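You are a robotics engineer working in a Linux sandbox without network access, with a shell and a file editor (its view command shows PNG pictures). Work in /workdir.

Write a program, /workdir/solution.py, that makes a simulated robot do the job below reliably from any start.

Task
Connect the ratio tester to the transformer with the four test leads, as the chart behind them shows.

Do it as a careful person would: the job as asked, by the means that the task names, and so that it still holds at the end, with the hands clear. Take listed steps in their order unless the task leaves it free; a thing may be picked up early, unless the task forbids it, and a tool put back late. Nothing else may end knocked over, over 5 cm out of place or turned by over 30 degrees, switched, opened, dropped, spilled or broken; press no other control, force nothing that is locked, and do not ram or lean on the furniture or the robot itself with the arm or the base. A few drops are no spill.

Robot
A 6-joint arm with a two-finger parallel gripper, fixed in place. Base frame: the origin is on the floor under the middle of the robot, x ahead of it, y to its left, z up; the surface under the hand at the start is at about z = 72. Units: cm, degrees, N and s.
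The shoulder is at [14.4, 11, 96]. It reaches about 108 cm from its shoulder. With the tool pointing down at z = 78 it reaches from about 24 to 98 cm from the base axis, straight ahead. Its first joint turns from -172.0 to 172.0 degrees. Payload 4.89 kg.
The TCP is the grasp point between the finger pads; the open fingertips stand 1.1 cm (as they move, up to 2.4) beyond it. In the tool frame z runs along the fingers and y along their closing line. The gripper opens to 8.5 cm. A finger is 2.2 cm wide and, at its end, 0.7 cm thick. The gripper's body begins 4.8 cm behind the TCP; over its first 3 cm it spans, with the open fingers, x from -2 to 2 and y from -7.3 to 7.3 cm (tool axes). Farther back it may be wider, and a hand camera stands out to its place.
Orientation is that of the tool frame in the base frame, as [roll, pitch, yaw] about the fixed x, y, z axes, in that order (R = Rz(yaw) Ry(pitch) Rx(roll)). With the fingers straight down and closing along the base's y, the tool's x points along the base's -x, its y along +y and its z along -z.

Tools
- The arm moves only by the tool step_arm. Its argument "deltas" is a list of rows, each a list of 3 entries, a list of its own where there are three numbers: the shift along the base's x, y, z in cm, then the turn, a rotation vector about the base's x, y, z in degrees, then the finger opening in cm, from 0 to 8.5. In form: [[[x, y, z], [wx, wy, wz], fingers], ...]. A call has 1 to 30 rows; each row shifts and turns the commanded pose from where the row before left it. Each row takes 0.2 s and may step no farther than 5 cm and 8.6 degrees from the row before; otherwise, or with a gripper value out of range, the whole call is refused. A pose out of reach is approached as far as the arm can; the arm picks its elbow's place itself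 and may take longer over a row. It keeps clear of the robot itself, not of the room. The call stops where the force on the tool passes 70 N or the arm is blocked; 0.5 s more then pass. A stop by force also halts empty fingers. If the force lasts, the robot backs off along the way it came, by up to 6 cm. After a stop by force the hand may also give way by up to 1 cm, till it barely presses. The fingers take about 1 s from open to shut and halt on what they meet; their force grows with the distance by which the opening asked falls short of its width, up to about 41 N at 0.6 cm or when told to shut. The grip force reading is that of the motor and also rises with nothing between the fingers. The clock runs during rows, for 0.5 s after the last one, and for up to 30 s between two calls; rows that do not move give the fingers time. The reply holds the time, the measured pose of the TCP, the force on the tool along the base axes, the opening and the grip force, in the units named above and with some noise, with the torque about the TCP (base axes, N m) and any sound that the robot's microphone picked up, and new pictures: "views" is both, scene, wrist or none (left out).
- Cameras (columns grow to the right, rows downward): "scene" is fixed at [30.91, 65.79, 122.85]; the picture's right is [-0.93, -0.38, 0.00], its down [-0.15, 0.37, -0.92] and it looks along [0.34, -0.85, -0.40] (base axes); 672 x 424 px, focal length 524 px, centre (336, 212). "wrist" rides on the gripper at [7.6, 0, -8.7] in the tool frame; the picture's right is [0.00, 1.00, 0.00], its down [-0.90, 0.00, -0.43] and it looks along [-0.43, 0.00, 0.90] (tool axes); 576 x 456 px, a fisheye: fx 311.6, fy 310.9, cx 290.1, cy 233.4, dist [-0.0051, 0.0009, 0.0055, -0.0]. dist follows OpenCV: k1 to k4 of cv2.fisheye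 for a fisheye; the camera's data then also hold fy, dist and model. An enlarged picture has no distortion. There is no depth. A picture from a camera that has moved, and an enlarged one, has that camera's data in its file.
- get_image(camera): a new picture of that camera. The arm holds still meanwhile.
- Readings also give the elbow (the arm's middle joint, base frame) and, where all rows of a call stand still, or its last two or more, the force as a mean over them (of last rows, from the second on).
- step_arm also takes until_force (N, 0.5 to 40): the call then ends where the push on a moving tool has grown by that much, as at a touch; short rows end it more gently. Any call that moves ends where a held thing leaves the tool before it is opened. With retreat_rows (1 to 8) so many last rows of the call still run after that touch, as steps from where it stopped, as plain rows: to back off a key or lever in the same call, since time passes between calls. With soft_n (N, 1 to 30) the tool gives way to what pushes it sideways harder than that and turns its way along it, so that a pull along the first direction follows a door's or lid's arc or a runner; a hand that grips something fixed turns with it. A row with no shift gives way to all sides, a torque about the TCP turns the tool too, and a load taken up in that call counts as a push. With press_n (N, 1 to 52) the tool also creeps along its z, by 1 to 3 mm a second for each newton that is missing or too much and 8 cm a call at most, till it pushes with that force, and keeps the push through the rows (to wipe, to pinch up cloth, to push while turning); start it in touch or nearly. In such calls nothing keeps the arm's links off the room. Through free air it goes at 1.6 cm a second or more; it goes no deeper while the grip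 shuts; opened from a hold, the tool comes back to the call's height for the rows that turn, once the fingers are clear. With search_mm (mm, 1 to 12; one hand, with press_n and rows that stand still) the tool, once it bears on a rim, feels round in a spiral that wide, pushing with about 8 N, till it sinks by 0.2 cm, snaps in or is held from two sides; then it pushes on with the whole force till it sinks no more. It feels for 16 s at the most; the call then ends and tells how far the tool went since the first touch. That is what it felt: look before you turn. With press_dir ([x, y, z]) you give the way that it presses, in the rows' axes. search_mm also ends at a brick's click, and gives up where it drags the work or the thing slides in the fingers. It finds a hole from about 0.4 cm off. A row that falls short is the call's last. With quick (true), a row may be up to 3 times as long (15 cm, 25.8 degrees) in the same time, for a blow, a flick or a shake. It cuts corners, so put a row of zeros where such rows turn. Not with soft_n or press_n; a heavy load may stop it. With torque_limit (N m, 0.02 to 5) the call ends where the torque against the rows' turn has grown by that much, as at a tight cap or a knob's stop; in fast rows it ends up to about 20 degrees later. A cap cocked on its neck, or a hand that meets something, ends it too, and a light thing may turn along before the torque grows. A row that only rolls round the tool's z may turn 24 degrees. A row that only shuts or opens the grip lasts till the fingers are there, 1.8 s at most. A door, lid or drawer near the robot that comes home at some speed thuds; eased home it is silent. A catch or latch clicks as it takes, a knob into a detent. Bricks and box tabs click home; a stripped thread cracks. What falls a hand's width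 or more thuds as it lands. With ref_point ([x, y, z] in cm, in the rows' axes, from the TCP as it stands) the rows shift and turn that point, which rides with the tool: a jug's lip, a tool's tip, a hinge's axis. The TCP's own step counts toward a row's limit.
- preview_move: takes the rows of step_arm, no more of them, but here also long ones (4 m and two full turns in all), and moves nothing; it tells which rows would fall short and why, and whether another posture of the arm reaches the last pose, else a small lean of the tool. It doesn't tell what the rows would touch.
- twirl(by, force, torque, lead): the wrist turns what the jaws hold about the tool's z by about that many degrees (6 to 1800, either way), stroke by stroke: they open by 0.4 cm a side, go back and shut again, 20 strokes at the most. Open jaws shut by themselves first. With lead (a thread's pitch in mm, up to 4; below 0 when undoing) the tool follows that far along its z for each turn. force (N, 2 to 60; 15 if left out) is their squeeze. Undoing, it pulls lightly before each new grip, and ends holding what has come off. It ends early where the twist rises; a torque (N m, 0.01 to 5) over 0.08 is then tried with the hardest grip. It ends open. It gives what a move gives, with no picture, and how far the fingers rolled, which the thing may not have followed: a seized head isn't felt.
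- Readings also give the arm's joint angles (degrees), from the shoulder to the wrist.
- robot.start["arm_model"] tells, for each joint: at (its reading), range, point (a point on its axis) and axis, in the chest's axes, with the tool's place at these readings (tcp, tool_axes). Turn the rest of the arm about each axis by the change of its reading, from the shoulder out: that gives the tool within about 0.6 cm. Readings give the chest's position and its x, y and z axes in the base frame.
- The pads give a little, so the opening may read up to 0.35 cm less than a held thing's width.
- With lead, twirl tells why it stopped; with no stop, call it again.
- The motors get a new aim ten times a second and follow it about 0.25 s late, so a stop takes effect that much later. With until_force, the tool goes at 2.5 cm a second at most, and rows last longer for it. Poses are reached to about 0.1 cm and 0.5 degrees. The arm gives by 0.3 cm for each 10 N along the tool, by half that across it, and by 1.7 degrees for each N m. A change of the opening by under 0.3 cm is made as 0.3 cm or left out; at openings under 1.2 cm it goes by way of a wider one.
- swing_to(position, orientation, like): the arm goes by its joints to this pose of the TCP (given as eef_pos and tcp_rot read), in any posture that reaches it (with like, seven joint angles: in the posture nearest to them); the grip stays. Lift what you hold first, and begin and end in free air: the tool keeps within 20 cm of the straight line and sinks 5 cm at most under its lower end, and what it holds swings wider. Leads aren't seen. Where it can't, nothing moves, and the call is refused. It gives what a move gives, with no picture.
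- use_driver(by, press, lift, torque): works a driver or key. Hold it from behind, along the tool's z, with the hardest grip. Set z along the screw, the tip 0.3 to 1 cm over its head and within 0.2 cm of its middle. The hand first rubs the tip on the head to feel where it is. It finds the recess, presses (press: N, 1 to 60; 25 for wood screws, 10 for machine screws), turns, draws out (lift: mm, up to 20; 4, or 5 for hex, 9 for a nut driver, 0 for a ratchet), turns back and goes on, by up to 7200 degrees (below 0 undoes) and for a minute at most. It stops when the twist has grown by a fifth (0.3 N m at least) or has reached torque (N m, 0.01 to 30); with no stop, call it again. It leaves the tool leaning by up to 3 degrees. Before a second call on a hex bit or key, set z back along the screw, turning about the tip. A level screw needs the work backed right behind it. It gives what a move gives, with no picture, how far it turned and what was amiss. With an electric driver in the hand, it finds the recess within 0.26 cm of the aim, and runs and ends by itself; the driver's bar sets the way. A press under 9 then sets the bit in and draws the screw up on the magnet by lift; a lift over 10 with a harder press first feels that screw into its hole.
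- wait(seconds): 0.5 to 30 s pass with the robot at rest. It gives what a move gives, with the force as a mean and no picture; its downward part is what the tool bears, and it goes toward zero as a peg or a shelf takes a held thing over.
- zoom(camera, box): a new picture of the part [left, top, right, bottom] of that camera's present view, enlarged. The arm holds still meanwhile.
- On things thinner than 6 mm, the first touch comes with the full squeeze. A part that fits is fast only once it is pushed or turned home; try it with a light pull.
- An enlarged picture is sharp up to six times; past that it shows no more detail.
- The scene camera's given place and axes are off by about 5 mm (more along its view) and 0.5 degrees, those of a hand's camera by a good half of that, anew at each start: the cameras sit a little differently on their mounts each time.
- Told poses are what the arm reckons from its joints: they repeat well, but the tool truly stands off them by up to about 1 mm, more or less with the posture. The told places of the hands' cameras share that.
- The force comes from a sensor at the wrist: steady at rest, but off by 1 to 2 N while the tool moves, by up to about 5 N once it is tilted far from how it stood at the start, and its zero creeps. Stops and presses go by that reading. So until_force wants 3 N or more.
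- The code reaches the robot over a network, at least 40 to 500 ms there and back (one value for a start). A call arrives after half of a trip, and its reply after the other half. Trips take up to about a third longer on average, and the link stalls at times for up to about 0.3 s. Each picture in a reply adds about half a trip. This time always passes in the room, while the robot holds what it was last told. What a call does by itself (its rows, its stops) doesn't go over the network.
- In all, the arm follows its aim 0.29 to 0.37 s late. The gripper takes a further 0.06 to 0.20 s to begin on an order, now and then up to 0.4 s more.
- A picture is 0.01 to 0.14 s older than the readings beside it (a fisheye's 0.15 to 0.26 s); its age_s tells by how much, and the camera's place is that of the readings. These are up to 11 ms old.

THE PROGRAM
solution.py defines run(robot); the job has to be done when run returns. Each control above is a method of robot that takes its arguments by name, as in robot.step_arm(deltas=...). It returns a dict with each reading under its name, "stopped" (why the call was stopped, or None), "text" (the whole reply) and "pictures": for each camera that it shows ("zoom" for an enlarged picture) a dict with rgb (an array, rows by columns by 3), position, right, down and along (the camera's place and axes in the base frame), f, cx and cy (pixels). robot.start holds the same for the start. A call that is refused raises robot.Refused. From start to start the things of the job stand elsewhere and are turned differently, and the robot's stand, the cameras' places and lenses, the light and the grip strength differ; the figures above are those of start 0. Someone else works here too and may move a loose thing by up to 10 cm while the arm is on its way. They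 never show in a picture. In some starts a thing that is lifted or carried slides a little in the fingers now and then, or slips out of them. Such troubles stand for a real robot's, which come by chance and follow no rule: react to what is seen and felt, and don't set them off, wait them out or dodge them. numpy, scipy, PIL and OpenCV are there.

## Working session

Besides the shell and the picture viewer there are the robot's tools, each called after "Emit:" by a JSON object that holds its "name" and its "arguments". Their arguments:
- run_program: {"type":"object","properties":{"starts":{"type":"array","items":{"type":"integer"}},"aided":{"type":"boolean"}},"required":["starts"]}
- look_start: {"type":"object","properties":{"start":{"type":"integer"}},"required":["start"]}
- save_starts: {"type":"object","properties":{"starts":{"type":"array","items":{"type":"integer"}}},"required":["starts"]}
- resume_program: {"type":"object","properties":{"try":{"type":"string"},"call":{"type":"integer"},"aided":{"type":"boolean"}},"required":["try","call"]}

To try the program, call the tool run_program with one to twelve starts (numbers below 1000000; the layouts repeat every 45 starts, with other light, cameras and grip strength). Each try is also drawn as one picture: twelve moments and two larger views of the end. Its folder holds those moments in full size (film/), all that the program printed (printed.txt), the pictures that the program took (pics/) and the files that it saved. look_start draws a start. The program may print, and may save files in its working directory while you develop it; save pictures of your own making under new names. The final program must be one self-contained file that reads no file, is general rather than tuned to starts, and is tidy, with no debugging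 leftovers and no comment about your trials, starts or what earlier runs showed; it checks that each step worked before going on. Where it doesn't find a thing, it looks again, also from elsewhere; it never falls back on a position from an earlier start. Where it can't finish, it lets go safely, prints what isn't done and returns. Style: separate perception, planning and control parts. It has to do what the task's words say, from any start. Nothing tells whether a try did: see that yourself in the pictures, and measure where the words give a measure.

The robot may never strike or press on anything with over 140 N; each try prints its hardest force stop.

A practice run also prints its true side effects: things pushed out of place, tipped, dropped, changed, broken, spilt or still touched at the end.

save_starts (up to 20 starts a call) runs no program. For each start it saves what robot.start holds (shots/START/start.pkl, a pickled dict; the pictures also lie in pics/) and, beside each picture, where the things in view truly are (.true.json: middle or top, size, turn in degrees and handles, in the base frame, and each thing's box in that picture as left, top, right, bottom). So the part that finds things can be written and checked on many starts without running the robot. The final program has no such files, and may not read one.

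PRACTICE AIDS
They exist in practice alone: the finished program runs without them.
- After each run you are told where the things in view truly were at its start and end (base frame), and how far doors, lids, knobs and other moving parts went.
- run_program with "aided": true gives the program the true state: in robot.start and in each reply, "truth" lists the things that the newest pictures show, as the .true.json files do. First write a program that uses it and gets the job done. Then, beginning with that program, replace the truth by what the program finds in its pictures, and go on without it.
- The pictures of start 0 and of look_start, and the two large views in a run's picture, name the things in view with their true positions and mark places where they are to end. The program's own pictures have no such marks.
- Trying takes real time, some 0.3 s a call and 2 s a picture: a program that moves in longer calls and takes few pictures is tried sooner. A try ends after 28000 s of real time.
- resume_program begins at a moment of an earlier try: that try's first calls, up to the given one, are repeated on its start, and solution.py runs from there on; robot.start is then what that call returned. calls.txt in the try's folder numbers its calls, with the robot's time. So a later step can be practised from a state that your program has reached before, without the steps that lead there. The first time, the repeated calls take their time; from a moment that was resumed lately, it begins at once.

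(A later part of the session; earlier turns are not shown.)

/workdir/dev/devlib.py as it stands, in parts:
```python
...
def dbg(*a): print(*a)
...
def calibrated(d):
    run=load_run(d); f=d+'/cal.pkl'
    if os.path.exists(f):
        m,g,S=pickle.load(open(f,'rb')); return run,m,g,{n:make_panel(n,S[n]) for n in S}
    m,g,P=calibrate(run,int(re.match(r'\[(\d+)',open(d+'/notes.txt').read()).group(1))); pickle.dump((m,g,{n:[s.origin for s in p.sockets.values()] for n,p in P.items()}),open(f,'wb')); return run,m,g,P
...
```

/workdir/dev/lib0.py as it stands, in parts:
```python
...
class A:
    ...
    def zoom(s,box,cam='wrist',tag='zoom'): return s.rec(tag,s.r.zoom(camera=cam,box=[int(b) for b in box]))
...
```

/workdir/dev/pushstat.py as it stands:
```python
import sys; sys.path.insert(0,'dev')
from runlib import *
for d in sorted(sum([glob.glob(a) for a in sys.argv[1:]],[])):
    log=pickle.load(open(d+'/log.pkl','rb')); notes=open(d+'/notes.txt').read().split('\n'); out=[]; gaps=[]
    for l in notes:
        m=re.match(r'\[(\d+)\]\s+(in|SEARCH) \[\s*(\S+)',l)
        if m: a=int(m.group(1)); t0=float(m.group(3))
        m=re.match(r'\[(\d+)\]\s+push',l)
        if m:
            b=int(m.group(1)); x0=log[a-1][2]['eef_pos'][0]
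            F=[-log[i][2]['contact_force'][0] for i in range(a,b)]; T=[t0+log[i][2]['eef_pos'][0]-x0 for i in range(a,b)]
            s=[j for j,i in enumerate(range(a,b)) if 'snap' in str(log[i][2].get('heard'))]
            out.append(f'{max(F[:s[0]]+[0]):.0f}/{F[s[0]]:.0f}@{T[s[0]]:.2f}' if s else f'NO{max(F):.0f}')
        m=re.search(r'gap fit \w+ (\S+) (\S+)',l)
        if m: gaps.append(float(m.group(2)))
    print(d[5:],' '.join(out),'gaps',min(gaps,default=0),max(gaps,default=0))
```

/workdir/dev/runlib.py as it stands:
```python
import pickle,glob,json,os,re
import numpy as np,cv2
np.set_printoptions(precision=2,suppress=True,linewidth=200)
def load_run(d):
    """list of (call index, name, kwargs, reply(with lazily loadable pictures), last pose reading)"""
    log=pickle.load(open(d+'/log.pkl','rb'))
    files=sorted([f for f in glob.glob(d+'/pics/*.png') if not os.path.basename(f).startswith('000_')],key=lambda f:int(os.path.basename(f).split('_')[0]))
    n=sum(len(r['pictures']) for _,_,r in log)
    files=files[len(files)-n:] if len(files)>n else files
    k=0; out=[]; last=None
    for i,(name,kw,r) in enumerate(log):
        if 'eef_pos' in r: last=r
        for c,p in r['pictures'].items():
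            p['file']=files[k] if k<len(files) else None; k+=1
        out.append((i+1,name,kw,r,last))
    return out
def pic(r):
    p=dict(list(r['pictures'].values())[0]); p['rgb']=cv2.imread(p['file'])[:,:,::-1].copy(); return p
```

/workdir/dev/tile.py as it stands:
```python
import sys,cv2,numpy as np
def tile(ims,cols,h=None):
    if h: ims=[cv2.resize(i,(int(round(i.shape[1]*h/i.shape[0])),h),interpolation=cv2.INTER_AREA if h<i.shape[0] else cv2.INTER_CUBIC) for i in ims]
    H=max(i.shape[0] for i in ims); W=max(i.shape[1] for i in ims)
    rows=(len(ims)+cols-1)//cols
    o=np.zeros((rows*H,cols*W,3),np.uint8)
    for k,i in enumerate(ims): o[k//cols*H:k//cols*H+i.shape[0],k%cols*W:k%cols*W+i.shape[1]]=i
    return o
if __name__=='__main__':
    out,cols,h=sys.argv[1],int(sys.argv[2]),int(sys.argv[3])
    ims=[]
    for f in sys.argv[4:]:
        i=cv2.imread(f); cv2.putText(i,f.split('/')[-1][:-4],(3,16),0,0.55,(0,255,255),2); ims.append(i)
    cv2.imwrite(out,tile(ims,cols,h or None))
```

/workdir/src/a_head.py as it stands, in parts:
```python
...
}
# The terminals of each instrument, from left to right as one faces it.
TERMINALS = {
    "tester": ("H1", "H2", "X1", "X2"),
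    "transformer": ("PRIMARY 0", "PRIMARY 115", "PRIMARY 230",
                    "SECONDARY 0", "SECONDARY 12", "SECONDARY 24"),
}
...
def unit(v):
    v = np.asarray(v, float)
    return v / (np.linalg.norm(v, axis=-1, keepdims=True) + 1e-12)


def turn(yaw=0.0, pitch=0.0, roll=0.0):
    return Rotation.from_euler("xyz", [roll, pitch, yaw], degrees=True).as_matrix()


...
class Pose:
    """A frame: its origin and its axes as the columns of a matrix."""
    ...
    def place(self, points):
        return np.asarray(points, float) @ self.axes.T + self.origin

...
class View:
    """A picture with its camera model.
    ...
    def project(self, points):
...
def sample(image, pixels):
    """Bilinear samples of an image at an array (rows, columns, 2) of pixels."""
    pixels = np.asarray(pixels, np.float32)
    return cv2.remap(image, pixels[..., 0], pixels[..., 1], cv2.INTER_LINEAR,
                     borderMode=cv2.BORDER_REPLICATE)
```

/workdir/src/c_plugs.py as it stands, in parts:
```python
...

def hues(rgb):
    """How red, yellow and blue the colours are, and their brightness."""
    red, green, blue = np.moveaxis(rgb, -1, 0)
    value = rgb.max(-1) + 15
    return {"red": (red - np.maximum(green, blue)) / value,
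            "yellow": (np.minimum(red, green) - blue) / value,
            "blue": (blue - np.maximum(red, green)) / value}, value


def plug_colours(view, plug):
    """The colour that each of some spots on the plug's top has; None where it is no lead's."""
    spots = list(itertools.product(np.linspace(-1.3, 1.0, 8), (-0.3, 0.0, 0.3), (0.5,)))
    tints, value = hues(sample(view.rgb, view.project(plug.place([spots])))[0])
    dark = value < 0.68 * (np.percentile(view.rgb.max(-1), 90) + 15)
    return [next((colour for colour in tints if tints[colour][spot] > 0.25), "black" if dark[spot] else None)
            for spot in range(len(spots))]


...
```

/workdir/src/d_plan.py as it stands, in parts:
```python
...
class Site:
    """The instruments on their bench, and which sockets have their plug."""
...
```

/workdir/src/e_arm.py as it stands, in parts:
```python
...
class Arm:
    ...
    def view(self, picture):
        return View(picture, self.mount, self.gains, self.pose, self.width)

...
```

Emit:
{"name": "run_program", "arguments": {"starts": [17,20,9,21,22,24,26,27]}}

```text
start 17: the program ran to its end; ended at 521 s after 314 calls; force stops 0; side effects: none; picture: runs/018_start17/film.png
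truly, at the start (base frame, cm): red test lead middle [43.9, 14.3, 72.2]; red plug middle [54.9, 19.6, 72.6], turned -91.0 degrees; red plug middle [54.7, 8.4, 72.6], turned -91.0 degrees; black test lead middle [47.8, -5.6, 72.2]; black plug middle [58.1, 1.0, 72.6], turned -84.0 degrees; black plug middle [59.2, -10.1, 72.6], turned -84.0 degrees; yellow test lead middle [40.3, -20.4, 72.3]; yellow plug middle [50.8, -15.4, 72.6], turned -88.0 degrees; yellow plug middle [51.2, -26.7, 72.7], turned -94.0 degrees; blue test lead middle [42.0, -32.6, 72.2]; blue plug middle [54.3, -31.7, 72.6], turned -114.0 degrees; blue plug middle [49.8, -41.9, 72.6], turned -114.0 degrees
truly, at the end (base frame, cm): red test lead middle [52.3, -9.8, 75.4]; red plug middle [62.2, -25.6, 77.5], turned -90.0 degrees; red plug middle [62.2, 11.0, 77.5], turned -90.0 degrees; black test lead middle [53.2, -4.1, 73.7]; black plug middle [62.2, 6.0, 77.5], turned -90.0 degrees; black plug middle [62.2, -17.0, 77.5], turned -90.0 degrees; yellow test lead middle [53.2, -18.8, 74.3]; yellow plug middle [62.2, 1.0, 77.5], turned -89.0 degrees; yellow plug middle [62.2, -35.7, 77.5], turned -90.0 degrees; blue test lead middle [52.9, -13.6, 73.9]; blue plug middle [62.2, -31.4, 77.5], turned -90.0 degrees; blue plug middle [62.2, -4.0, 77.5], turned -90.0 degrees
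All four leads are connected.
events: STEP 8, COVERED 1, COMB 1

start 20: the program ran to its end; ended at 573 s after 346 calls; force stops 0; side effects: none; picture: runs/018_start20/film.png
truly, at the start (base frame, cm): red test lead middle [62.4, 15.5, 72.2]; red plug middle [74.6, 16.6, 72.6], turned -112.0 degrees; red plug middle [70.4, 6.2, 72.6], turned -112.0 degrees; black test lead middle [57.7, -22.3, 72.3]; black plug middle [67.4, -14.8, 72.6], turned -80.0 degrees; black plug middle [69.4, -25.8, 72.6], turned -80.0 degrees; yellow test lead middle [51.3, -34.7, 72.2]; yellow plug middle [62.5, -29.6, 72.7], turned -94.0 degrees; yellow plug middle [61.8, -40.9, 72.6], turned -93.0 degrees; blue test lead middle [52.7, -54.8, 72.2]; blue plug middle [64.8, -53.1, 72.6], turned -109.0 degrees; blue plug middle [61.1, -63.6, 72.6], turned -109.0 degrees
truly, at the end (base frame, cm): red test lead middle [62.4, -24.1, 75.0]; red plug middle [72.2, -40.6, 77.5], turned -90.0 degrees; red plug middle [72.2, -4.0, 77.5], turned -90.0 degrees; black test lead middle [61.9, -20.6, 73.7]; black plug middle [72.2, -9.0, 77.5], turned -90.0 degrees; black plug middle [72.2, -32.0, 77.5], turned -90.0 degrees; yellow test lead middle [63.5, -32.8, 74.1]; yellow plug middle [72.2, -14.0, 77.5], turned -89.0 degrees; yellow plug middle [72.2, -50.7, 77.5], turned -90.0 degrees; blue test lead middle [61.3, -30.9, 74.8]; blue plug middle [72.2, -46.4, 77.5], turned -90.0 degrees; blue plug middle [72.2, -19.0, 77.5], turned -90.0 degrees
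All four leads are connected.
events: STEP 8, COVERED 1, COMB 1

start 9: the program ran to its end; ended at 611 s after 357 calls; force stops 0; side effects: none; picture: runs/018_start9/film.png
truly, at the start (base frame, cm): red test lead middle [53.0, 3.6, 72.2]; red plug middle [64.9, 6.3, 72.6], turned -104.0 degrees; red plug middle [62.2, -4.5, 72.6], turned -104.0 degrees; black test lead middle [55.5, -23.8, 72.5]; black plug middle [62.6, -14.1, 72.7], turned -65.0 degrees; black plug middle [68.0, -24.3, 72.6], turned -66.0 degrees; yellow test lead middle [55.6, -24.8, 72.3]; yellow plug middle [66.2, -18.8, 72.6], turned -87.0 degrees; yellow plug middle [66.6, -30.1, 72.6], turned -86.0 degrees; blue test lead middle [57.8, -65.2, 72.2]; blue plug middle [65.3, -55.5, 72.6], turned -65.0 degrees; blue plug middle [70.0, -65.7, 72.6], turned -65.0 degrees
truly, at the end (base frame, cm): red test lead middle [62.0, -24.7, 74.7]; red plug middle [72.2, -40.6, 77.5], turned -90.0 degrees; red plug middle [72.2, -4.0, 77.5], turned -90.0 degrees; black test lead middle [61.6, -21.0, 74.6]; black plug middle [72.2, -9.0, 77.5], turned -90.0 degrees; black plug middle [72.2, -32.0, 77.5], turned -90.0 degrees; yellow test lead middle [63.2, -32.2, 73.9]; yellow plug middle [72.2, -14.0, 77.5], turned -90.0 degrees; yellow plug middle [72.2, -50.7, 77.5], turned -90.0 degrees; blue test lead middle [64.0, -29.6, 74.4]; blue plug middle [72.2, -46.4, 77.5], turned -90.0 degrees; blue plug middle [72.2, -19.0, 77.5], turned -90.0 degrees
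All four leads are connected.
events: STEP 10,   PULL 2, COMB 1

start 21: the program ran to its end; ended at 512 s after 345 calls; force stops 0; side effects: none; picture: runs/018_start21/film.png
truly, at the start (base frame, cm): red test lead middle [46.4, 12.7, 72.2]; red plug middle [57.1, 18.6, 72.6], turned -89.0 degrees; red plug middle [57.4, 7.4, 72.6], turned -89.0 degrees; black test lead middle [42.8, -11.2, 72.3]; black plug middle [54.0, -6.1, 72.6], turned -93.0 degrees; black plug middle [53.4, -17.3, 72.7], turned -92.0 degrees; yellow test lead middle [44.9, -23.5, 72.2]; yellow plug middle [57.1, -24.1, 72.6], turned -120.0 degrees; yellow plug middle [51.5, -33.8, 72.6], turned -120.0 degrees; blue test lead middle [47.2, -55.2, 72.2]; blue plug middle [56.7, -47.5, 72.6], turned -78.0 degrees; blue plug middle [59.0, -58.4, 72.6], turned -78.0 degrees
truly, at the end (base frame, cm): red test lead middle [52.5, -19.3, 75.0]; red plug middle [62.2, -35.6, 77.5], turned -90.0 degrees; red plug middle [62.2, 1.0, 77.5], turned -90.0 degrees; black test lead middle [52.2, -15.5, 73.7]; black plug middle [62.2, -4.0, 77.5], turned -90.0 degrees; black plug middle [62.2, -27.0, 77.5], turned -90.0 degrees; yellow test lead middle [53.7, -28.0, 74.0]; yellow plug middle [62.2, -9.0, 77.5], turned -90.0 degrees; yellow plug middle [62.2, -45.7, 77.5], turned -90.0 degrees; blue test lead middle [51.9, -26.0, 74.7]; blue plug middle [62.2, -41.4, 77.5], turned -90.0 degrees; blue plug middle [62.2, -14.0, 77.5], turned -90.0 degrees
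All four leads are connected.
events: STEP 8, SEARCH 1

start 22: the program ran to its end; ended at 534 s after 329 calls; force stops 0; side effects: none; picture: runs/018_start22/film.png
truly, at the start (base frame, cm): red test lead middle [52.0, 11.6, 72.2]; red plug middle [64.1, 9.8, 72.6], turned -126.0 degrees; red plug middle [57.5, 0.7, 72.6], turned -126.0 degrees; black test lead middle [50.6, -13.1, 72.2]; black plug middle [62.1, -8.9, 72.6], turned -97.0 degrees; black plug middle [60.7, -20.0, 72.6], turned -97.0 degrees; yellow test lead middle [45.8, -31.7, 72.3]; yellow plug middle [56.2, -24.2, 72.6], turned -81.0 degrees; yellow plug middle [56.7, -35.2, 72.6], turned -80.0 degrees; blue test lead middle [47.2, -47.0, 72.3]; blue plug middle [59.2, -45.8, 72.6], turned -111.0 degrees; blue plug middle [55.1, -56.2, 72.6], turned -112.0 degrees
truly, at the end (base frame, cm): red test lead middle [57.2, -19.1, 75.0]; red plug middle [67.2, -35.6, 77.5], turned -90.0 degrees; red plug middle [67.2, 1.0, 77.5], turned -90.0 degrees; black test lead middle [57.0, -15.7, 73.6]; black plug middle [67.2, -4.0, 77.5], turned -90.0 degrees; black plug middle [67.2, -27.0, 77.5], turned -90.0 degrees; yellow test lead middle [57.9, -28.1, 74.7]; yellow plug middle [67.2, -9.0, 77.5], turned -90.0 degrees; yellow plug middle [67.2, -45.7, 77.5], turned -91.0 degrees; blue test lead middle [55.8, -25.5, 74.9]; blue plug middle [67.2, -41.4, 77.5], turned -90.0 degrees; blue plug middle [67.2, -14.0, 77.5], turned -90.0 degrees
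All four leads are connected.
events: STEP 9, -> park 1

start 24: the program ran to its end; ended at 661 s after 349 calls; force stops 0; side effects: none; picture: runs/018_start24/film.png
truly, at the start (base frame, cm): red test lead middle [37.1, -2.2, 72.2]; red plug middle [48.5, 2.4, 72.6], turned -95.0 degrees; red plug middle [47.5, -8.7, 72.6], turned -95.0 degrees; black test lead middle [41.9, -18.4, 72.2]; black plug middle [53.7, -15.1, 72.6], turned -101.0 degrees; black plug middle [51.5, -26.1, 72.6], turned -101.0 degrees; yellow test lead middle [37.6, -44.3, 72.2]; yellow plug middle [48.9, -39.8, 72.6], turned -95.0 degrees; yellow plug middle [47.9, -51.0, 72.6], turned -95.0 degrees; blue test lead middle [38.4, -59.7, 72.2]; blue plug middle [49.8, -55.2, 72.6], turned -96.0 degrees; blue plug middle [48.6, -66.4, 72.6], turned -96.0 degrees
truly, at the end (base frame, cm): red test lead middle [47.2, -28.9, 75.0]; red plug middle [57.2, -45.6, 77.5], turned -90.0 degrees; red plug middle [57.2, -9.0, 77.5], turned -90.0 degrees; black test lead middle [47.1, -25.5, 73.7]; black plug middle [57.2, -14.0, 77.5], turned -90.0 degrees; black plug middle [57.2, -37.0, 77.5], turned -90.0 degrees; yellow test lead middle [48.3, -37.7, 74.8]; yellow plug middle [57.2, -19.0, 77.5], turned -90.0 degrees; yellow plug middle [57.2, -55.7, 77.5], turned -90.0 degrees; blue test lead middle [46.0, -35.4, 75.0]; blue plug middle [57.2, -51.4, 77.5], turned -90.0 degrees; blue plug middle [57.2, -24.0, 77.5], turned -90.0 degrees
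All four leads are connected.
events: STEP 10, -> park 2

start 26: the program ran to its end; ended at 691 s after 398 calls; force stops 0; side effects: none; picture: runs/018_start26/film.png
truly, at the start (base frame, cm): red test lead middle [62.3, 13.4, 72.2]; red plug middle [72.9, 19.5, 72.6], turned -87.0 degrees; red plug middle [73.5, 8.3, 72.6], turned -87.0 degrees; black test lead middle [56.5, -6.0, 72.2]; black plug middle [68.7, -7.5, 72.6], turned -124.0 degrees; black plug middle [62.4, -16.8, 72.6], turned -124.0 degrees; yellow test lead middle [50.4, -26.4, 72.2]; yellow plug middle [62.4, -24.1, 72.6], turned -106.0 degrees; yellow plug middle [59.3, -34.9, 72.6], turned -106.0 degrees; blue test lead middle [49.5, -45.1, 72.2]; blue plug middle [61.6, -43.5, 72.6], turned -110.0 degrees; blue plug middle [57.9, -54.0, 72.6], turned -110.0 degrees
truly, at the end (base frame, cm): red test lead middle [62.4, -19.4, 74.9]; red plug middle [72.2, -35.6, 77.5], turned -90.0 degrees; red plug middle [72.2, 1.0, 77.5], turned -90.0 degrees; black test lead middle [62.2, -15.7, 73.7]; black plug middle [72.2, -4.0, 77.5], turned -90.0 degrees; black plug middle [72.2, -27.0, 77.5], turned -90.0 degrees; yellow test lead middle [63.7, -27.8, 74.2]; yellow plug middle [72.2, -9.0, 77.5], turned -90.0 degrees; yellow plug middle [72.2, -45.7, 77.5], turned -90.0 degrees; blue test lead middle [61.1, -26.3, 74.8]; blue plug middle [72.2, -41.4, 77.5], turned -90.0 degrees; blue plug middle [72.2, -14.0, 77.5], turned -90.0 degrees
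All four leads are connected.
events: STEP 11, -> park 1,   PULL 2

start 27: the program ran to its end; ended at 503 s after 313 calls; force stops 0; side effects: none; picture: runs/018_start27/film.png
truly, at the start (base frame, cm): red test lead middle [49.4, 9.8, 72.2]; red plug middle [58.2, 18.4, 72.6], turned -73.0 degrees; red plug middle [61.5, 7.7, 72.6], turned -73.0 degrees; black test lead middle [49.9, -11.0, 72.2]; black plug middle [56.4, -0.6, 72.6], turned -59.0 degrees; black plug middle [62.1, -10.2, 72.6], turned -59.0 degrees; yellow test lead middle [47.0, -28.7, 72.2]; yellow plug middle [56.0, -20.4, 72.6], turned -75.0 degrees; yellow plug middle [58.9, -31.2, 72.6], turned -75.0 degrees; blue test lead middle [49.7, -47.9, 72.2]; blue plug middle [58.9, -39.8, 72.6], turned -76.0 degrees; blue plug middle [61.6, -50.6, 72.6], turned -76.0 degrees
truly, at the end (base frame, cm): red test lead middle [57.9, -14.3, 75.7]; red plug middle [67.2, -30.6, 77.5], turned -90.0 degrees; red plug middle [67.2, 6.0, 77.5], turned -90.0 degrees; black test lead middle [58.3, -9.1, 73.7]; black plug middle [67.2, 1.0, 77.5], turned -90.0 degrees; black plug middle [67.2, -22.0, 77.5], turned -90.0 degrees; yellow test lead middle [58.1, -23.8, 74.2]; yellow plug middle [67.2, -4.0, 77.5], turned -89.0 degrees; yellow plug middle [67.2, -40.7, 77.5], turned -90.0 degrees; blue test lead middle [56.9, -20.5, 74.7]; blue plug middle [67.2, -36.4, 77.5], turned -90.0 degrees; blue plug middle [67.2, -9.0, 77.5], turned -90.0 degrees
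All four leads are connected.
events: STEP 8
```

```bash
cd /workdir && for d in runs/018_*; do echo $d; grep -h "gap fit" $d/notes.txt | awk '{printf "%s:%s/%s ", $4,$5,$6}'; echo; grep -h "push" $d/notes.txt | sed 's/  */ /g' | cut -c1-60 | tr '\n' '|'; echo; done; python dev/pushstat.py 'runs/018_*' | tail -20
```

```text
runs/018_start17
red:0.94/-0.03 black:1.0/-0.14 blue:1.0/-0.03 yellow:0.99/-0.03 yellow:0.8/-0.06 black:1.0/-0.17 red:1.0/-0.02 blue:0.95/-0.02 red:0.99/-0.02 black:0.98/-0.03 yellow:0.92/-0.04 blue:1.0/-0.03 black:0.97/0.01 red:1.0/0.01 blue:1.0/0.01 yellow:0.95/0.01 
[56] push 8 [-28.6 -3.7 6.5] snap|[89] push 6 [-20.5 -3.1 1.5] snap|[122] push 6 [-24.6 3. 2.8] snap|[157] push 6 [-19.6 3.7 2.6] snap|[190] push 6 [-20.7 -1. 3.1] snap|[222] push 8 [-30.5 1.2 2. ] snap|[252] push 6 [-23.4 2. 1.7] snap|[282] push 6 [-24.8 -0.9 3.2] snap|
runs/018_start20
red:0.87/-0.01 black:1.0/-0.11 blue:1.0/-0.05 yellow:1.0/-0.06 yellow:0.83/-0.07 black:1.0/-0.12 red:1.0/-0.0 blue:1.0/-0.09 red:0.99/0.01 black:0.98/-0.08 yellow:0.97/-0.03 blue:1.0/-0.06 black:0.97/-0.0 red:1.0/0.01 blue:1.0/-0.01 yellow:0.98/-0.04 
[63] push 8 [-30.1 4.3 4.7] snap|[99] push 6 [-20.6 4.1 1.8] snap|[135] push 6 [-23.6 6.2 2.9] snap|[171] push 6 [-23.8 5.3 2.2] snap|[211] push 8 [-33.8 2.2 4.2] snap|[247] push 6 [-24.4 2.9 2.6] snap|[283] push 6 [-22.6 6. 3.4] snap|[314] push 7 [-26.1 4.8 4.3] snap|
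runs/018_start21
red:0.9/0.01 black:1.0/-0.1 black:1.0/-0.12 blue:0.98/-0.01 yellow:1.0/0.02 yellow:0.82/-0.02 red:1.0/0.03 blue:0.99/-0.03 red:0.98/0.0 black:0.98/-0.07 yellow:0.95/-0.02 blue:1.0/-0.0 black:0.97/-0.07 red:1.0/0.0 blue:1.0/0.01 yellow:0.95/0.0 
[60] push 6 [-22.8 -0.3 4.5] snap|[96] push 6 [-23.2 -3.8 4.3] snap|[133] push 7 [-28.8 -0.5 1.9] snap|[170] push 7 [-25.2 3.9 3.2] snap|[208] push 8 [-30.4 1.6 5.1] snap|[245] push 5 [-23.6 -2.5 3.2] snap|[283] push 8 [-30.2 1.6 5.4] snap|[313] push 6 [-24.9 -2.9 3. ] snap|
runs/018_start22
red:0.89/0.01 black:1.0/-0.07 black:1.0/-0.08 blue:1.0/-0.03 yellow:0.99/-0.03 yellow:0.82/-0.03 red:1.0/-0.03 blue:0.94/-0.04 red:0.99/-0.02 black:0.98/-0.04 yellow:0.98/-0.02 blue:1.0/-0.03 black:0.98/0.0 red:1.0/-0.01 blue:1.0/-0.02 yellow:1.0/0.0 
[55] push 7 [-29.7 1.2 4.2] snap|[106] push 7 [-26.5 0.9 3.1] snap|[140] push 7 [-27. 2.4 -0.1] snap|[170] push 6 [-23.2 2.7 1.3] snap|[204] push 7 [-29. 4.6 0.6] snap|[237] push 6 [-23.7 -0.2 1.4] snap|[267] push 6 [-23.4 2.2 1.3] snap|[297] push 6 [-23.9 0.2 1.7] snap|
runs/018_start24
black:0.99/-0.01 red:0.89/0.03 black:1.0/-0.09 yellow:0.99/-0.02 blue:1.0/0.0 yellow:0.82/0.01 red:1.0/0.01 blue:1.0/0.02 red:0.98/0.01 black:0.97/-0.03 yellow:0.97/0.02 blue:1.0/0.01 black:0.98/-0.08 red:1.0/0.0 blue:1.0/-0.01 yellow:0.98/-0.03 
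[54] push 6 [-21.9 1.2 2.6] snap|[86] push 5 [-20. 0.2 3.3] snap|[136] push 6 [-20.4 -0.1 2.2] snap|[186] push 6 [-21.5 2.8 2.4] snap|[220] push 7 [-24. 4.9 0.9] snap|[254] push 7 [-24.2 -0.3 2.3] snap|[285] push 7 [-24.6 3.3 2.9] snap|[317] push 8 [-32.3 3.3 4.5] snap|
runs/018_start26
black:0.99/-0.09 red:0.88/-0.03 blue:0.99/-0.03 yellow:0.99/-0.03 black:1.0/-0.12 yellow:0.81/-0.03 red:1.0/-0.01 blue:0.99/-0.02 red:0.98/-0.02 black:0.97/-0.01 yellow:0.96/-0.05 blue:1.0/-0.03 black:0.98/-0.1 red:1.0/-0.02 blue:1.0/-0.02 yellow:0.99/-0.04 
[78] push 7 [-29.7 0.1 3.1] snap|[111] push 6 [-23.4 1.1 4.1] snap|[144] push 6 [-23.9 5.2 3.9] snap|[182] push 8 [-31.4 7.6 4.6] snap|[241] push 6 [-24.5 2.5 1.3] snap|[298] push 7 [-27.2 0.3 4.6] snap|[334] push 6 [-20.6 2.3 4.4] snap|[366] push 8 [-30.7 -1.9 3.6] snap|
runs/018_start27
blue:0.99/-0.05 red:0.89/0.01 black:1.0/-0.09 yellow:0.99/0.01 yellow:0.82/-0.04 black:1.0/-0.13 red:1.0/-0.03 blue:0.96/0.01 red:0.99/-0.04 black:0.98/-0.02 yellow:0.97/-0.11 blue:1.0/0.01 black:0.97/-0.01 red:1.0/0.01 blue:1.0/0.0 yellow:0.98/-0.02 
[53] push 5 [-18.8 3.6 1.5] snap|[88] push 8 [-33.8 -1.2 5.3] snap|[122] push 7 [-27.6 0.1 3.7] snap|[156] push 7 [-24.8 2.9 1.7] snap|[191] push 8 [-33.6 -3.7 3.8] snap|[221] push 6 [-18.8 1.6 0. ] snap|[250] push 5 [-19.4 2. 2.3] snap|[281] push 7 [-25.3 -1.5 3.3] snap|
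runs/018_start9
red:0.91/-0.02 black:1.0/-0.14 yellow:0.83/-0.08 yellow:1.0/-0.07 blue:0.98/-0.04 blue:1.0/-0.05 red:1.0/-0.07 black:1.0/-0.17 red:0.98/-0.02 black:0.98/-0.08 yellow:0.98/-0.03 blue:1.0/-0.0 black:0.97/-0.1 red:1.0/-0.02 blue:1.0/-0.02 yellow:0.96/-0.05 
[57] push 6 [-24.7 0.6 4.5] snap|[93] push 6 [-22.7 1.4 4. ] snap|[131] push 8 [-33.6 -1.4 4.9] snap|[164] push 6 [-24.4 4.6 2.8] snap|[230] push 6 [-21.7 4.5 3.2] snap|[262] push 5 [-18.4 0.5 1.6] snap|[292] push 6 [-25.5 4.1 3.1] snap|[325] push 7 [-29.7 0.8 3. ] snap|
018_start17 20/16@1.44 10/10@1.40 14/16@1.47 10/13@1.48 10/10@1.42 19/15@1.54 9/9@1.40 10/11@1.41 gaps -0.17 0.01
018_start20 20/18@1.46 11/12@1.53 10/9@1.47 9/10@1.47 21/17@1.54 15/16@1.52 9/10@1.36 13/11@1.48 gaps -0.12 0.01
018_start21 15/16@1.43 14/15@1.50 17/21@1.59 15/12@1.36 20/16@1.39 13/17@1.37 20/16@1.41 14/12@1.34 gaps -0.12 0.03
018_start22 20/14@1.46 16/12@1.45 17/13@1.47 15/16@1.45 18/16@1.49 14/12@1.29 9/9@1.42 8/8@1.45 gaps -0.08 0.01
018_start24 10/9@1.40 10/13@1.40 13/14@1.52 10/10@1.33 15/12@1.34 16/17@1.42 16/17@1.38 21/17@1.41 gaps -0.09 0.03
018_start26 18/16@1.48 11/10@1.40 10/10@1.42 21/17@1.40 15/17@1.50 17/14@1.38 11/11@1.45 22/18@1.42 gaps -0.12 -0.01
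018_start27 10/10@1.45 21/18@1.41 17/14@1.49 15/12@1.30 22/17@1.49 10/11@1.53 10/10@1.42 15/13@1.45 gaps -0.13 0.01
018_start9 15/13@1.36 11/11@1.43 22/19@1.51 11/11@1.48 12/11@1.39 10/12@1.45 11/11@1.44 20/18@1.51 gaps -0.17 -0.0
```

View /workdir/runs/018_start17/film.png

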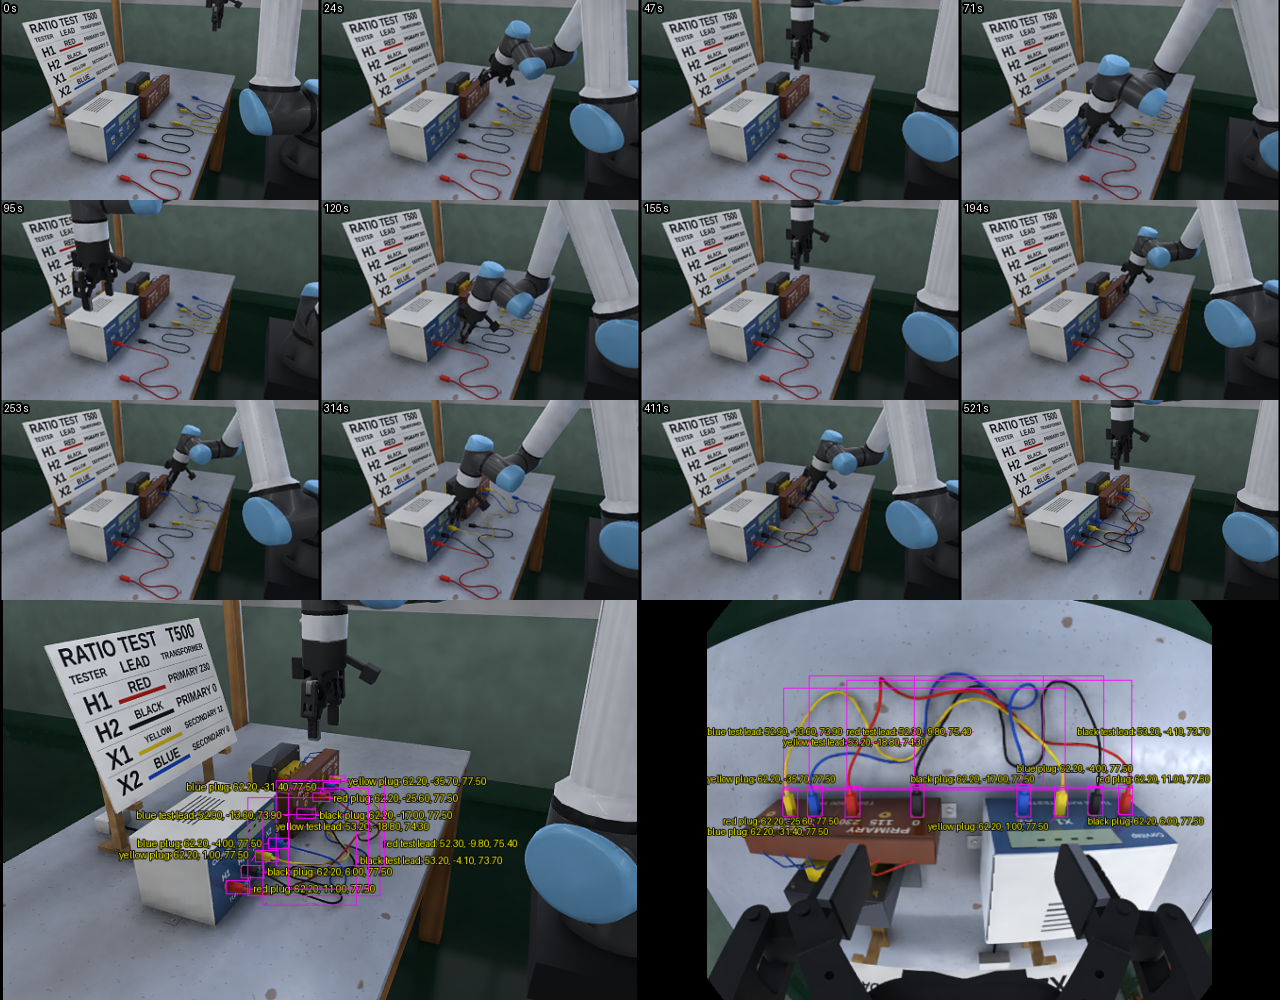

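View /workdir/runs/018_start17/pics/033_wrist.png

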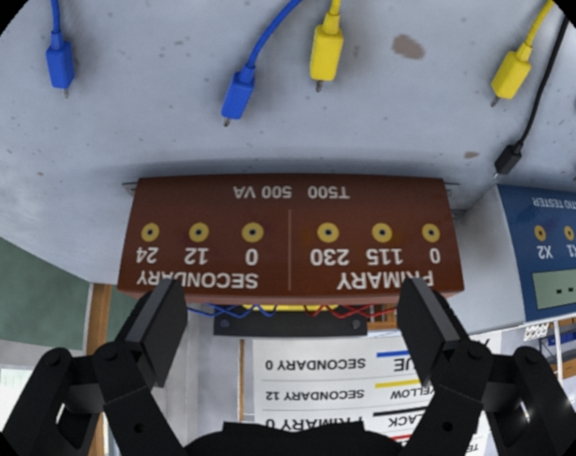

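```bash
cd /workdir && python - <<'E'
import cv2,glob,numpy as np
ims=[]
for d in sorted(glob.glob('runs/018_*'))[:6]:
    f=sorted(glob.glob(d+'/pics/*_wrist.png'))
    ims.append(cv2.imread(f[10])[::-1,::-1]); print(f[10])
cv2.imwrite('dev/out/a.png',np.vstack([np.hstack(ims[:3]),np.hstack(ims[3:])]))
E
```

```text
runs/018_start17/pics/037_wrist.png
runs/018_start20/pics/035_wrist.png
runs/018_start21/pics/035_wrist.png
runs/018_start22/pics/036_wrist.png
runs/018_start24/pics/037_wrist.png
runs/018_start26/pics/037_wrist.png
```

View /workdir/dev/out/a.png

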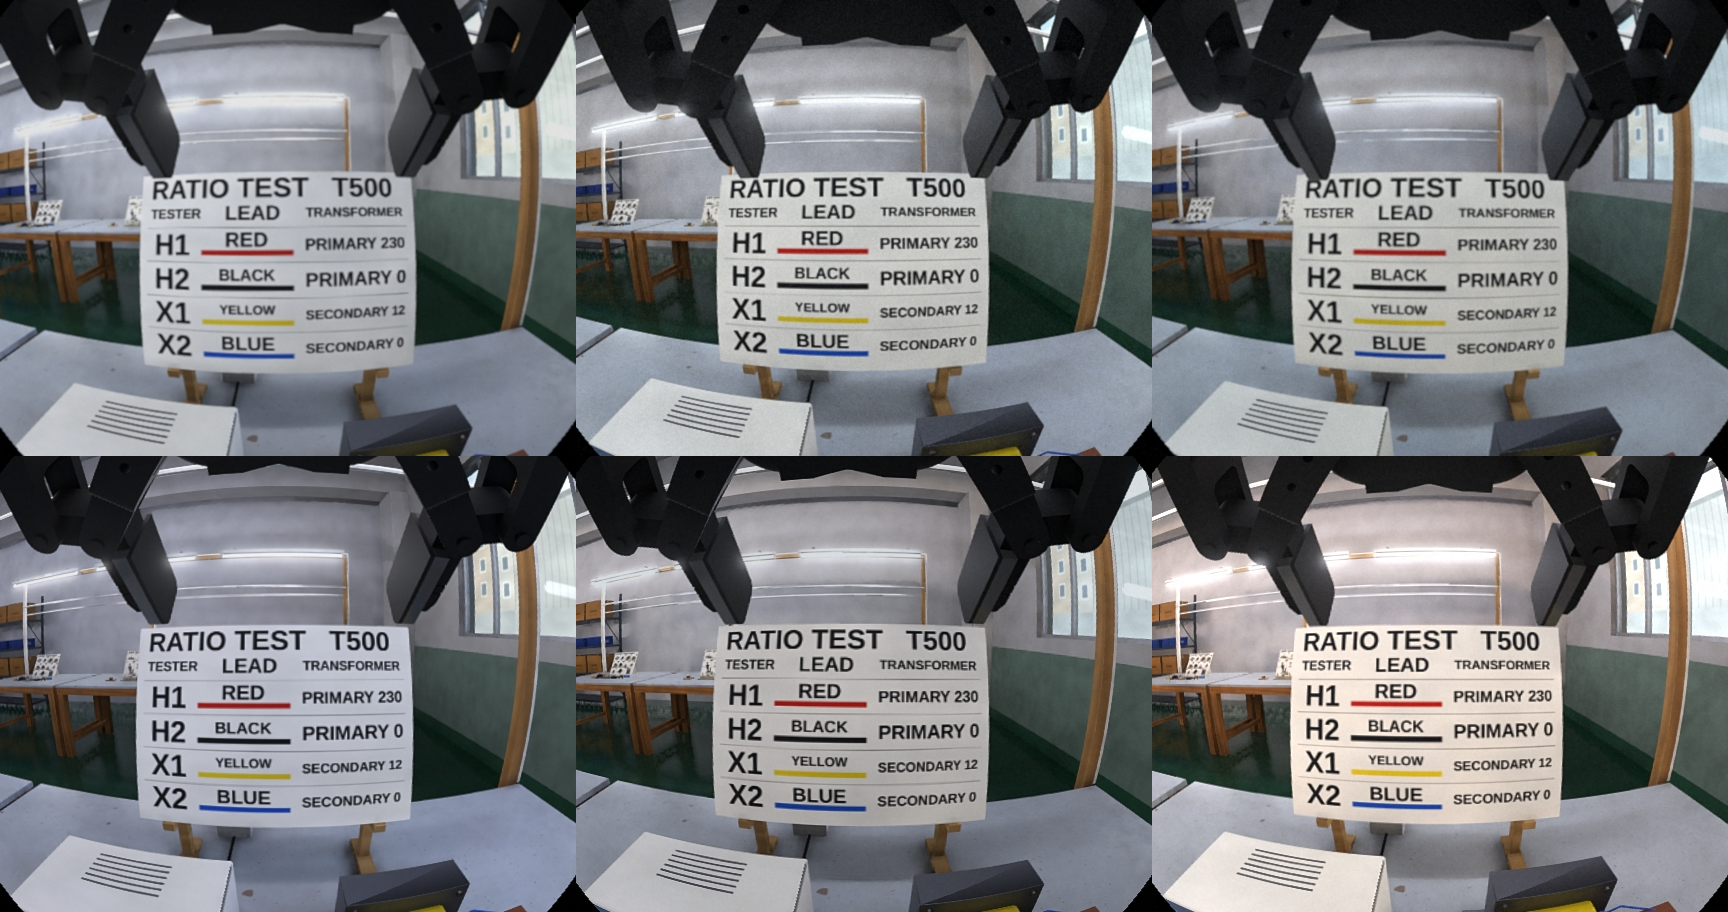

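```bash
cd /workdir && cat dev/devlib.py && python -c "
import cv2,PIL;print(cv2.__version__,PIL.__version__)
print(cv2.imread('runs/018_start17/pics/045_zoom.png') is None)
import glob
for f in sorted(glob.glob('runs/018_start17/pics/*zoom.png'))[:5]: print(f,cv2.imread(f).shape)
"; cat runs/018_start17/pics/037_wrist.json; head -3 runs/018_start17/notes.txt
```

```text
import sys; sys.path.insert(0,'/workdir/dev')
from runlib import *
from tile import tile
import glob
for f in sorted(glob.glob('/workdir/src/[a-y]_*.py')): exec(open(f).read())
def dbg(*a): print(*a)
def terr(*a): return ''
def pose_of(l): return Pose(np.array(l['eef_pos'],float),turn(*l['tcp_rot'][::-1]))
def truth_plugs(truth):
    out=[]
    for t in truth or []:
        if t['name'].endswith(' plug'):
            ax=turn(t['yaw']+90,t['tilt']-90)
            out.append((t['name'].split()[0],Pose(np.array(t['centre'])+[0,0,.0]-0.2*ax[:,0],ax)))
    return out
def calibrate(run,upto=27):
    W=[(i,r,l) for i,n,k,r,l in run if n=='get_image' and i<=upto]
    g=colour_gains(View(pic(W[0][1])))
    m=np.zeros(6)
    for _ in range(2):
        views=[View(pic(r),m,g) for i,r,l in W[1:]]
        c,S=triangulate_sockets(views,rough_sockets(views)); m=m+c
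    return m,g,{n:make_panel(n,S[n]) for n in S}
def calibrated(d):
    run=load_run(d); f=d+'/cal.pkl'
    if os.path.exists(f):
        m,g,S=pickle.load(open(f,'rb')); return run,m,g,{n:make_panel(n,S[n]) for n in S}
    m,g,P=calibrate(run,int(re.match(r'\[(\d+)',open(d+'/notes.txt').read()).group(1))); pickle.dump((m,g,{n:[s.origin for s in p.sockets.values()] for n,p in P.items()}),open(f,'wb')); return run,m,g,P
def bgr(v): return np.clip(v.rgb,0,255).astype(np.uint8)[:,:,::-1].copy()
def draw_outline(im,v,plug,col=(0,255,0)):
    P,N=plug_outline(v,plug)
    for p,n in zip(v.project(plug.place(P)),N):
        cv2.circle(im,tuple(np.int32(p*16).tolist()),20,col,-1,cv2.LINE_AA,4)
    return im
4.12.0 12.3.0
False
runs/018_start17/pics/045_zoom.png (576, 576, 3)
runs/018_start17/pics/050_zoom.png (576, 576, 3)
runs/018_start17/pics/058_zoom.png (576, 576, 3)
runs/018_start17/pics/075_zoom.png (576, 576, 3)
runs/018_start17/pics/089_zoom.png (576, 576, 3)
{"position": [48.8, -14.45, 112.34], "right": [-0.0013, 1.0, 0.0068], "down": [0.1397, -0.0065, 0.9902], "along": [0.9902, 0.0021, -0.1397], "f": 311.6, "cx": 290.1, "cy": 233.4, "fy": 310.9, "dist": [-0.0051, 0.0009, 0.0055, -0.0], "model": "fisheye", "age_s": 0.212}[27] site 63.47 11.0 72.0 [-0.02  0.28  0.47 -0.    0.   -0.  ]
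[33] seen red(-9,-2|-0)0.99 red(-9,9|0)0.99 yellow(-13,-38|-3)0.98 yellow(-13,-26|2)0.98 blue(-14,-53|-26)0.96 black(-6,-10|7)0.95 blue(-9,-43|-24)0.94 black(-4,-21|6)0.92
[33] STEP red [-9.06 -2.49] 0 -> H1
```

```bash
cd /workdir && fc-list 2>/dev/null | grep -i -E "liberation|arial|helvet|dejavu" | head; find / -iname "*.ttf" 2>/dev/null | head
cat > src/b_text.py <<'E'


# ======================================================================
# Perception: the chart
# ======================================================================

def hues(rgb):
    """How red, yellow and blue the colours are, and their brightness."""
    red, green, blue = np.moveaxis(rgb, -1, 0)
    value = rgb.max(-1) + 15
    return {"red": (red - np.maximum(green, blue)) / value,
            "yellow": (np.minimum(red, green) - blue) / value,
            "blue": (blue - np.maximum(red, green)) / value}, value


def word_shape(ink):
    """A word's ink stretched to a standard size, as a unit vector, and the word's length over its height."""
    left, top, width, height = cv2.boundingRect(np.uint8(ink))
    shape = cv2.resize(np.float32(ink[top:top + height, left:left + width]), (48, 20), interpolation=cv2.INTER_AREA)
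    shape = cv2.GaussianBlur(shape, (0, 0), 1.2)
    return unit((shape - shape.mean()).ravel()), width / height


def likeness(ink, word):
    """How much some ink looks like a printed word, up to 1."""
    printed = cv2.putText(np.zeros((120, 80 * len(word)), np.uint8), word, (10, 90), cv2.FONT_HERSHEY_SIMPLEX, 3, 1, 10)
    (shape, length), (wanted_shape, wanted_length) = word_shape(ink), word_shape(printed)
    return shape @ wanted_shape - 0.5 * abs(np.log(length / wanted_length))


def read_label(cell, labels):
    """The label that is printed in a grey picture of a table's cell, or None if that is not plain."""
    ink = cell < (np.percentile(cell, 2) + np.percentile(cell, 80)) / 2
    _, parts, boxes, _ = cv2.connectedComponentsWithStats(np.uint8(ink))
    heights = boxes[:, cv2.CC_STAT_HEIGHT]
    ink &= ((heights > 0.2 * len(cell)) & (heights < 0.85 * len(cell)))[parts]
    columns = np.flatnonzero(ink.any(0))
    if len(columns) < 2:
        return None
    space = columns[np.diff(columns).argmax() + 1]
    scores = {}
    for label in labels:
        words = label.split() if " " in label else label
        scores[label] = np.mean([likeness(part, word) for part, word in zip(np.hsplit(ink, [space]), words)])
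    second, best = sorted(labels, key=scores.get)[-2:]
    dbg('   label', best, scores[best], scores[best] - scores[second])  # dev
    return best if scores[best] > 0.3 and scores[best] > scores[second] + 0.04 else None


def chart_bars(mask):
    """The long level bars in a mask, each as its middle and the way from its left end to its right."""
    for contour in cv2.findContours(np.uint8(mask), cv2.RETR_LIST, cv2.CHAIN_APPROX_NONE)[0]:
        middle, sides, _ = cv2.minAreaRect(contour)
        way = cv2.fitLine(contour, cv2.DIST_L2, 0, 0.01, 0.01)[:2, 0]
        if (max(sides) > 80 and 8 * min(sides) < max(sides) < 40 * min(sides) and abs(way[0]) > 0.9
                and cv2.contourArea(contour) > 0.55 * np.prod(sides)):
            yield np.array(middle), way * np.sign(way[0]) * max(sides)


def read_chart(view, board):
    """For each lead's colour, its tester and transformer terminal; None unless all of them are legible.

    board is a frame about where the chart stands, with x pointing into it. Each of the chart's rows
    has a bar in the lead's colour between the names of the two terminals.
    """
    across, up = np.meshgrid(np.arange(36, -36, -0.06), np.arange(26, -26, -0.06))
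    rgb = sample(view.rgb, view.project(board.place(np.stack([0 * up, across, up], -1))))
    tints, value = hues(rgb)
    masks = {colour: tint > 0.2 for colour, tint in tints.items()}
    masks["black"] = (value < 0.55 * cv2.dilate(value, np.ones((41, 41)))) & ~np.any(list(masks.values()), axis=0)
    chart = {}
    for colour in COLOURS:
        for middle, way in chart_bars(masks[colour]):
            labels = []
            for name, reach in (("tester", (-1.08, -0.55)), ("transformer", (0.55, 1.78))):
                along, down = np.meshgrid(np.arange(*reach, 0.004), np.arange(-0.26, 0.08, 0.004))
                pixels = middle + along[..., None] * way + down[..., None] * (-way[1], way[0])
                labels.append(read_label(sample(value, pixels), TERMINALS[name]))
                if 'CELLS' in globals(): CELLS.append(sample(value, pixels))  # dev
            if all(labels):
                chart[colour] = tuple(labels)
    dbg('  chart', chart)  # dev
    return chart if len(set(itertools.chain(*chart.values()))) == 2 * len(COLOURS) else None
E
python - <<'E'
import re
p='/workdir/src/c_plugs.py'; s=open(p).read()
a=s.index('def hues(rgb):'); b=s.index('def plug_colours')
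s=s[:a]+s[b:]; open(p,'w').write(s)
p='/workdir/src/a_head.py'; s=open(p).read()
s=s.replace('# The terminals of each instrument,','COLOURS = ("red", "black", "yellow", "blue")\n# The terminals of each instrument,'); open(p,'w').write(s)
E
cat > dev/t_chart.py <<'E'
from devlib import *
CELLS=[]
ims=[]
for d in sorted(glob.glob(sys.argv[1])):
    run,m,g,P=calibrated(d); site=Site(list(P.values()))
    n0=int(re.match(r'\[(\d+)',open(d+'/notes.txt').read()).group(1))
    i,n,k,r,l=[x for x in run if x[0]>n0 and x[1] in('get_image','zoom')][0]
    v=View(pic(r),m,g)
    board=Pose(np.array([site.front + 33, (site.left + site.right) / 2, site.bench + 27]),turn(0,float(sys.argv[2]) if len(sys.argv)>2 else 15))
    print(d); CELLS.clear()
    c=read_chart(v,board)
    across, up = np.meshgrid(np.arange(36, -36, -0.1), np.arange(26, -26, -0.1))
    if len(ims)<2:
        ims.append(np.uint8(np.clip(sample(v.rgb, v.project(board.place(np.stack([0 * up, across, up], -1)))),0,255))[:,:,::-1])
        cells=np.vstack([np.hstack(CELLS[i:i+2]) for i in range(0,len(CELLS),2)])
        ims.append(cv2.cvtColor(np.uint8(np.clip(cells,0,255)),cv2.COLOR_GRAY2BGR))
H=max(i.shape[0] for i in ims)
cv2.imwrite('/workdir/dev/out/a.png',np.hstack([np.pad(i,((0,H-i.shape[0]),(0,0),(0,0))) for i in ims]))
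E
python dev/t_chart.py 'runs/018_start2[01]'
```

```text
runs/018_start20
   label H2 0.610350157380114 0.4300873107794141
   label PRIMARY 230 0.768570163732279 0.288930304878002
   label H2 0.8798352802194997 0.44951581647454053
   label PRIMARY 0 0.7964034186524298 0.39200912248944825
   label X2 0.6018468223776904 0.44612491764128015
   label SECONDARY 12 0.6226078755783001 0.26357593268215473
   label X2 0.8797026905030576 0.5754073080385107
   label SECONDARY 0 0.6620869117929784 0.3679846359193081
  chart {'red': ('H2', 'PRIMARY 230'), 'black': ('H2', 'PRIMARY 0'), 'yellow': ('X2', 'SECONDARY 12'), 'blue': ('X2', 'SECONDARY 0')}Traceback (most recent call last):
  File "/workdir/dev/t_chart.py", line 15, in <module>
    cells=np.vstack([np.hstack(CELLS[i:i+2]) for i in range(0,len(CELLS),2)])
    return _nx.concatenate(arrs, 0, dtype=dtype, casting=casting)
           ~~~~~~~~~~~~~~~^^^^^^^^^^^^^^^^^^^^^^^^^^^^^^^^^^^^^^^
ValueError: need at least one array to concatenate
```

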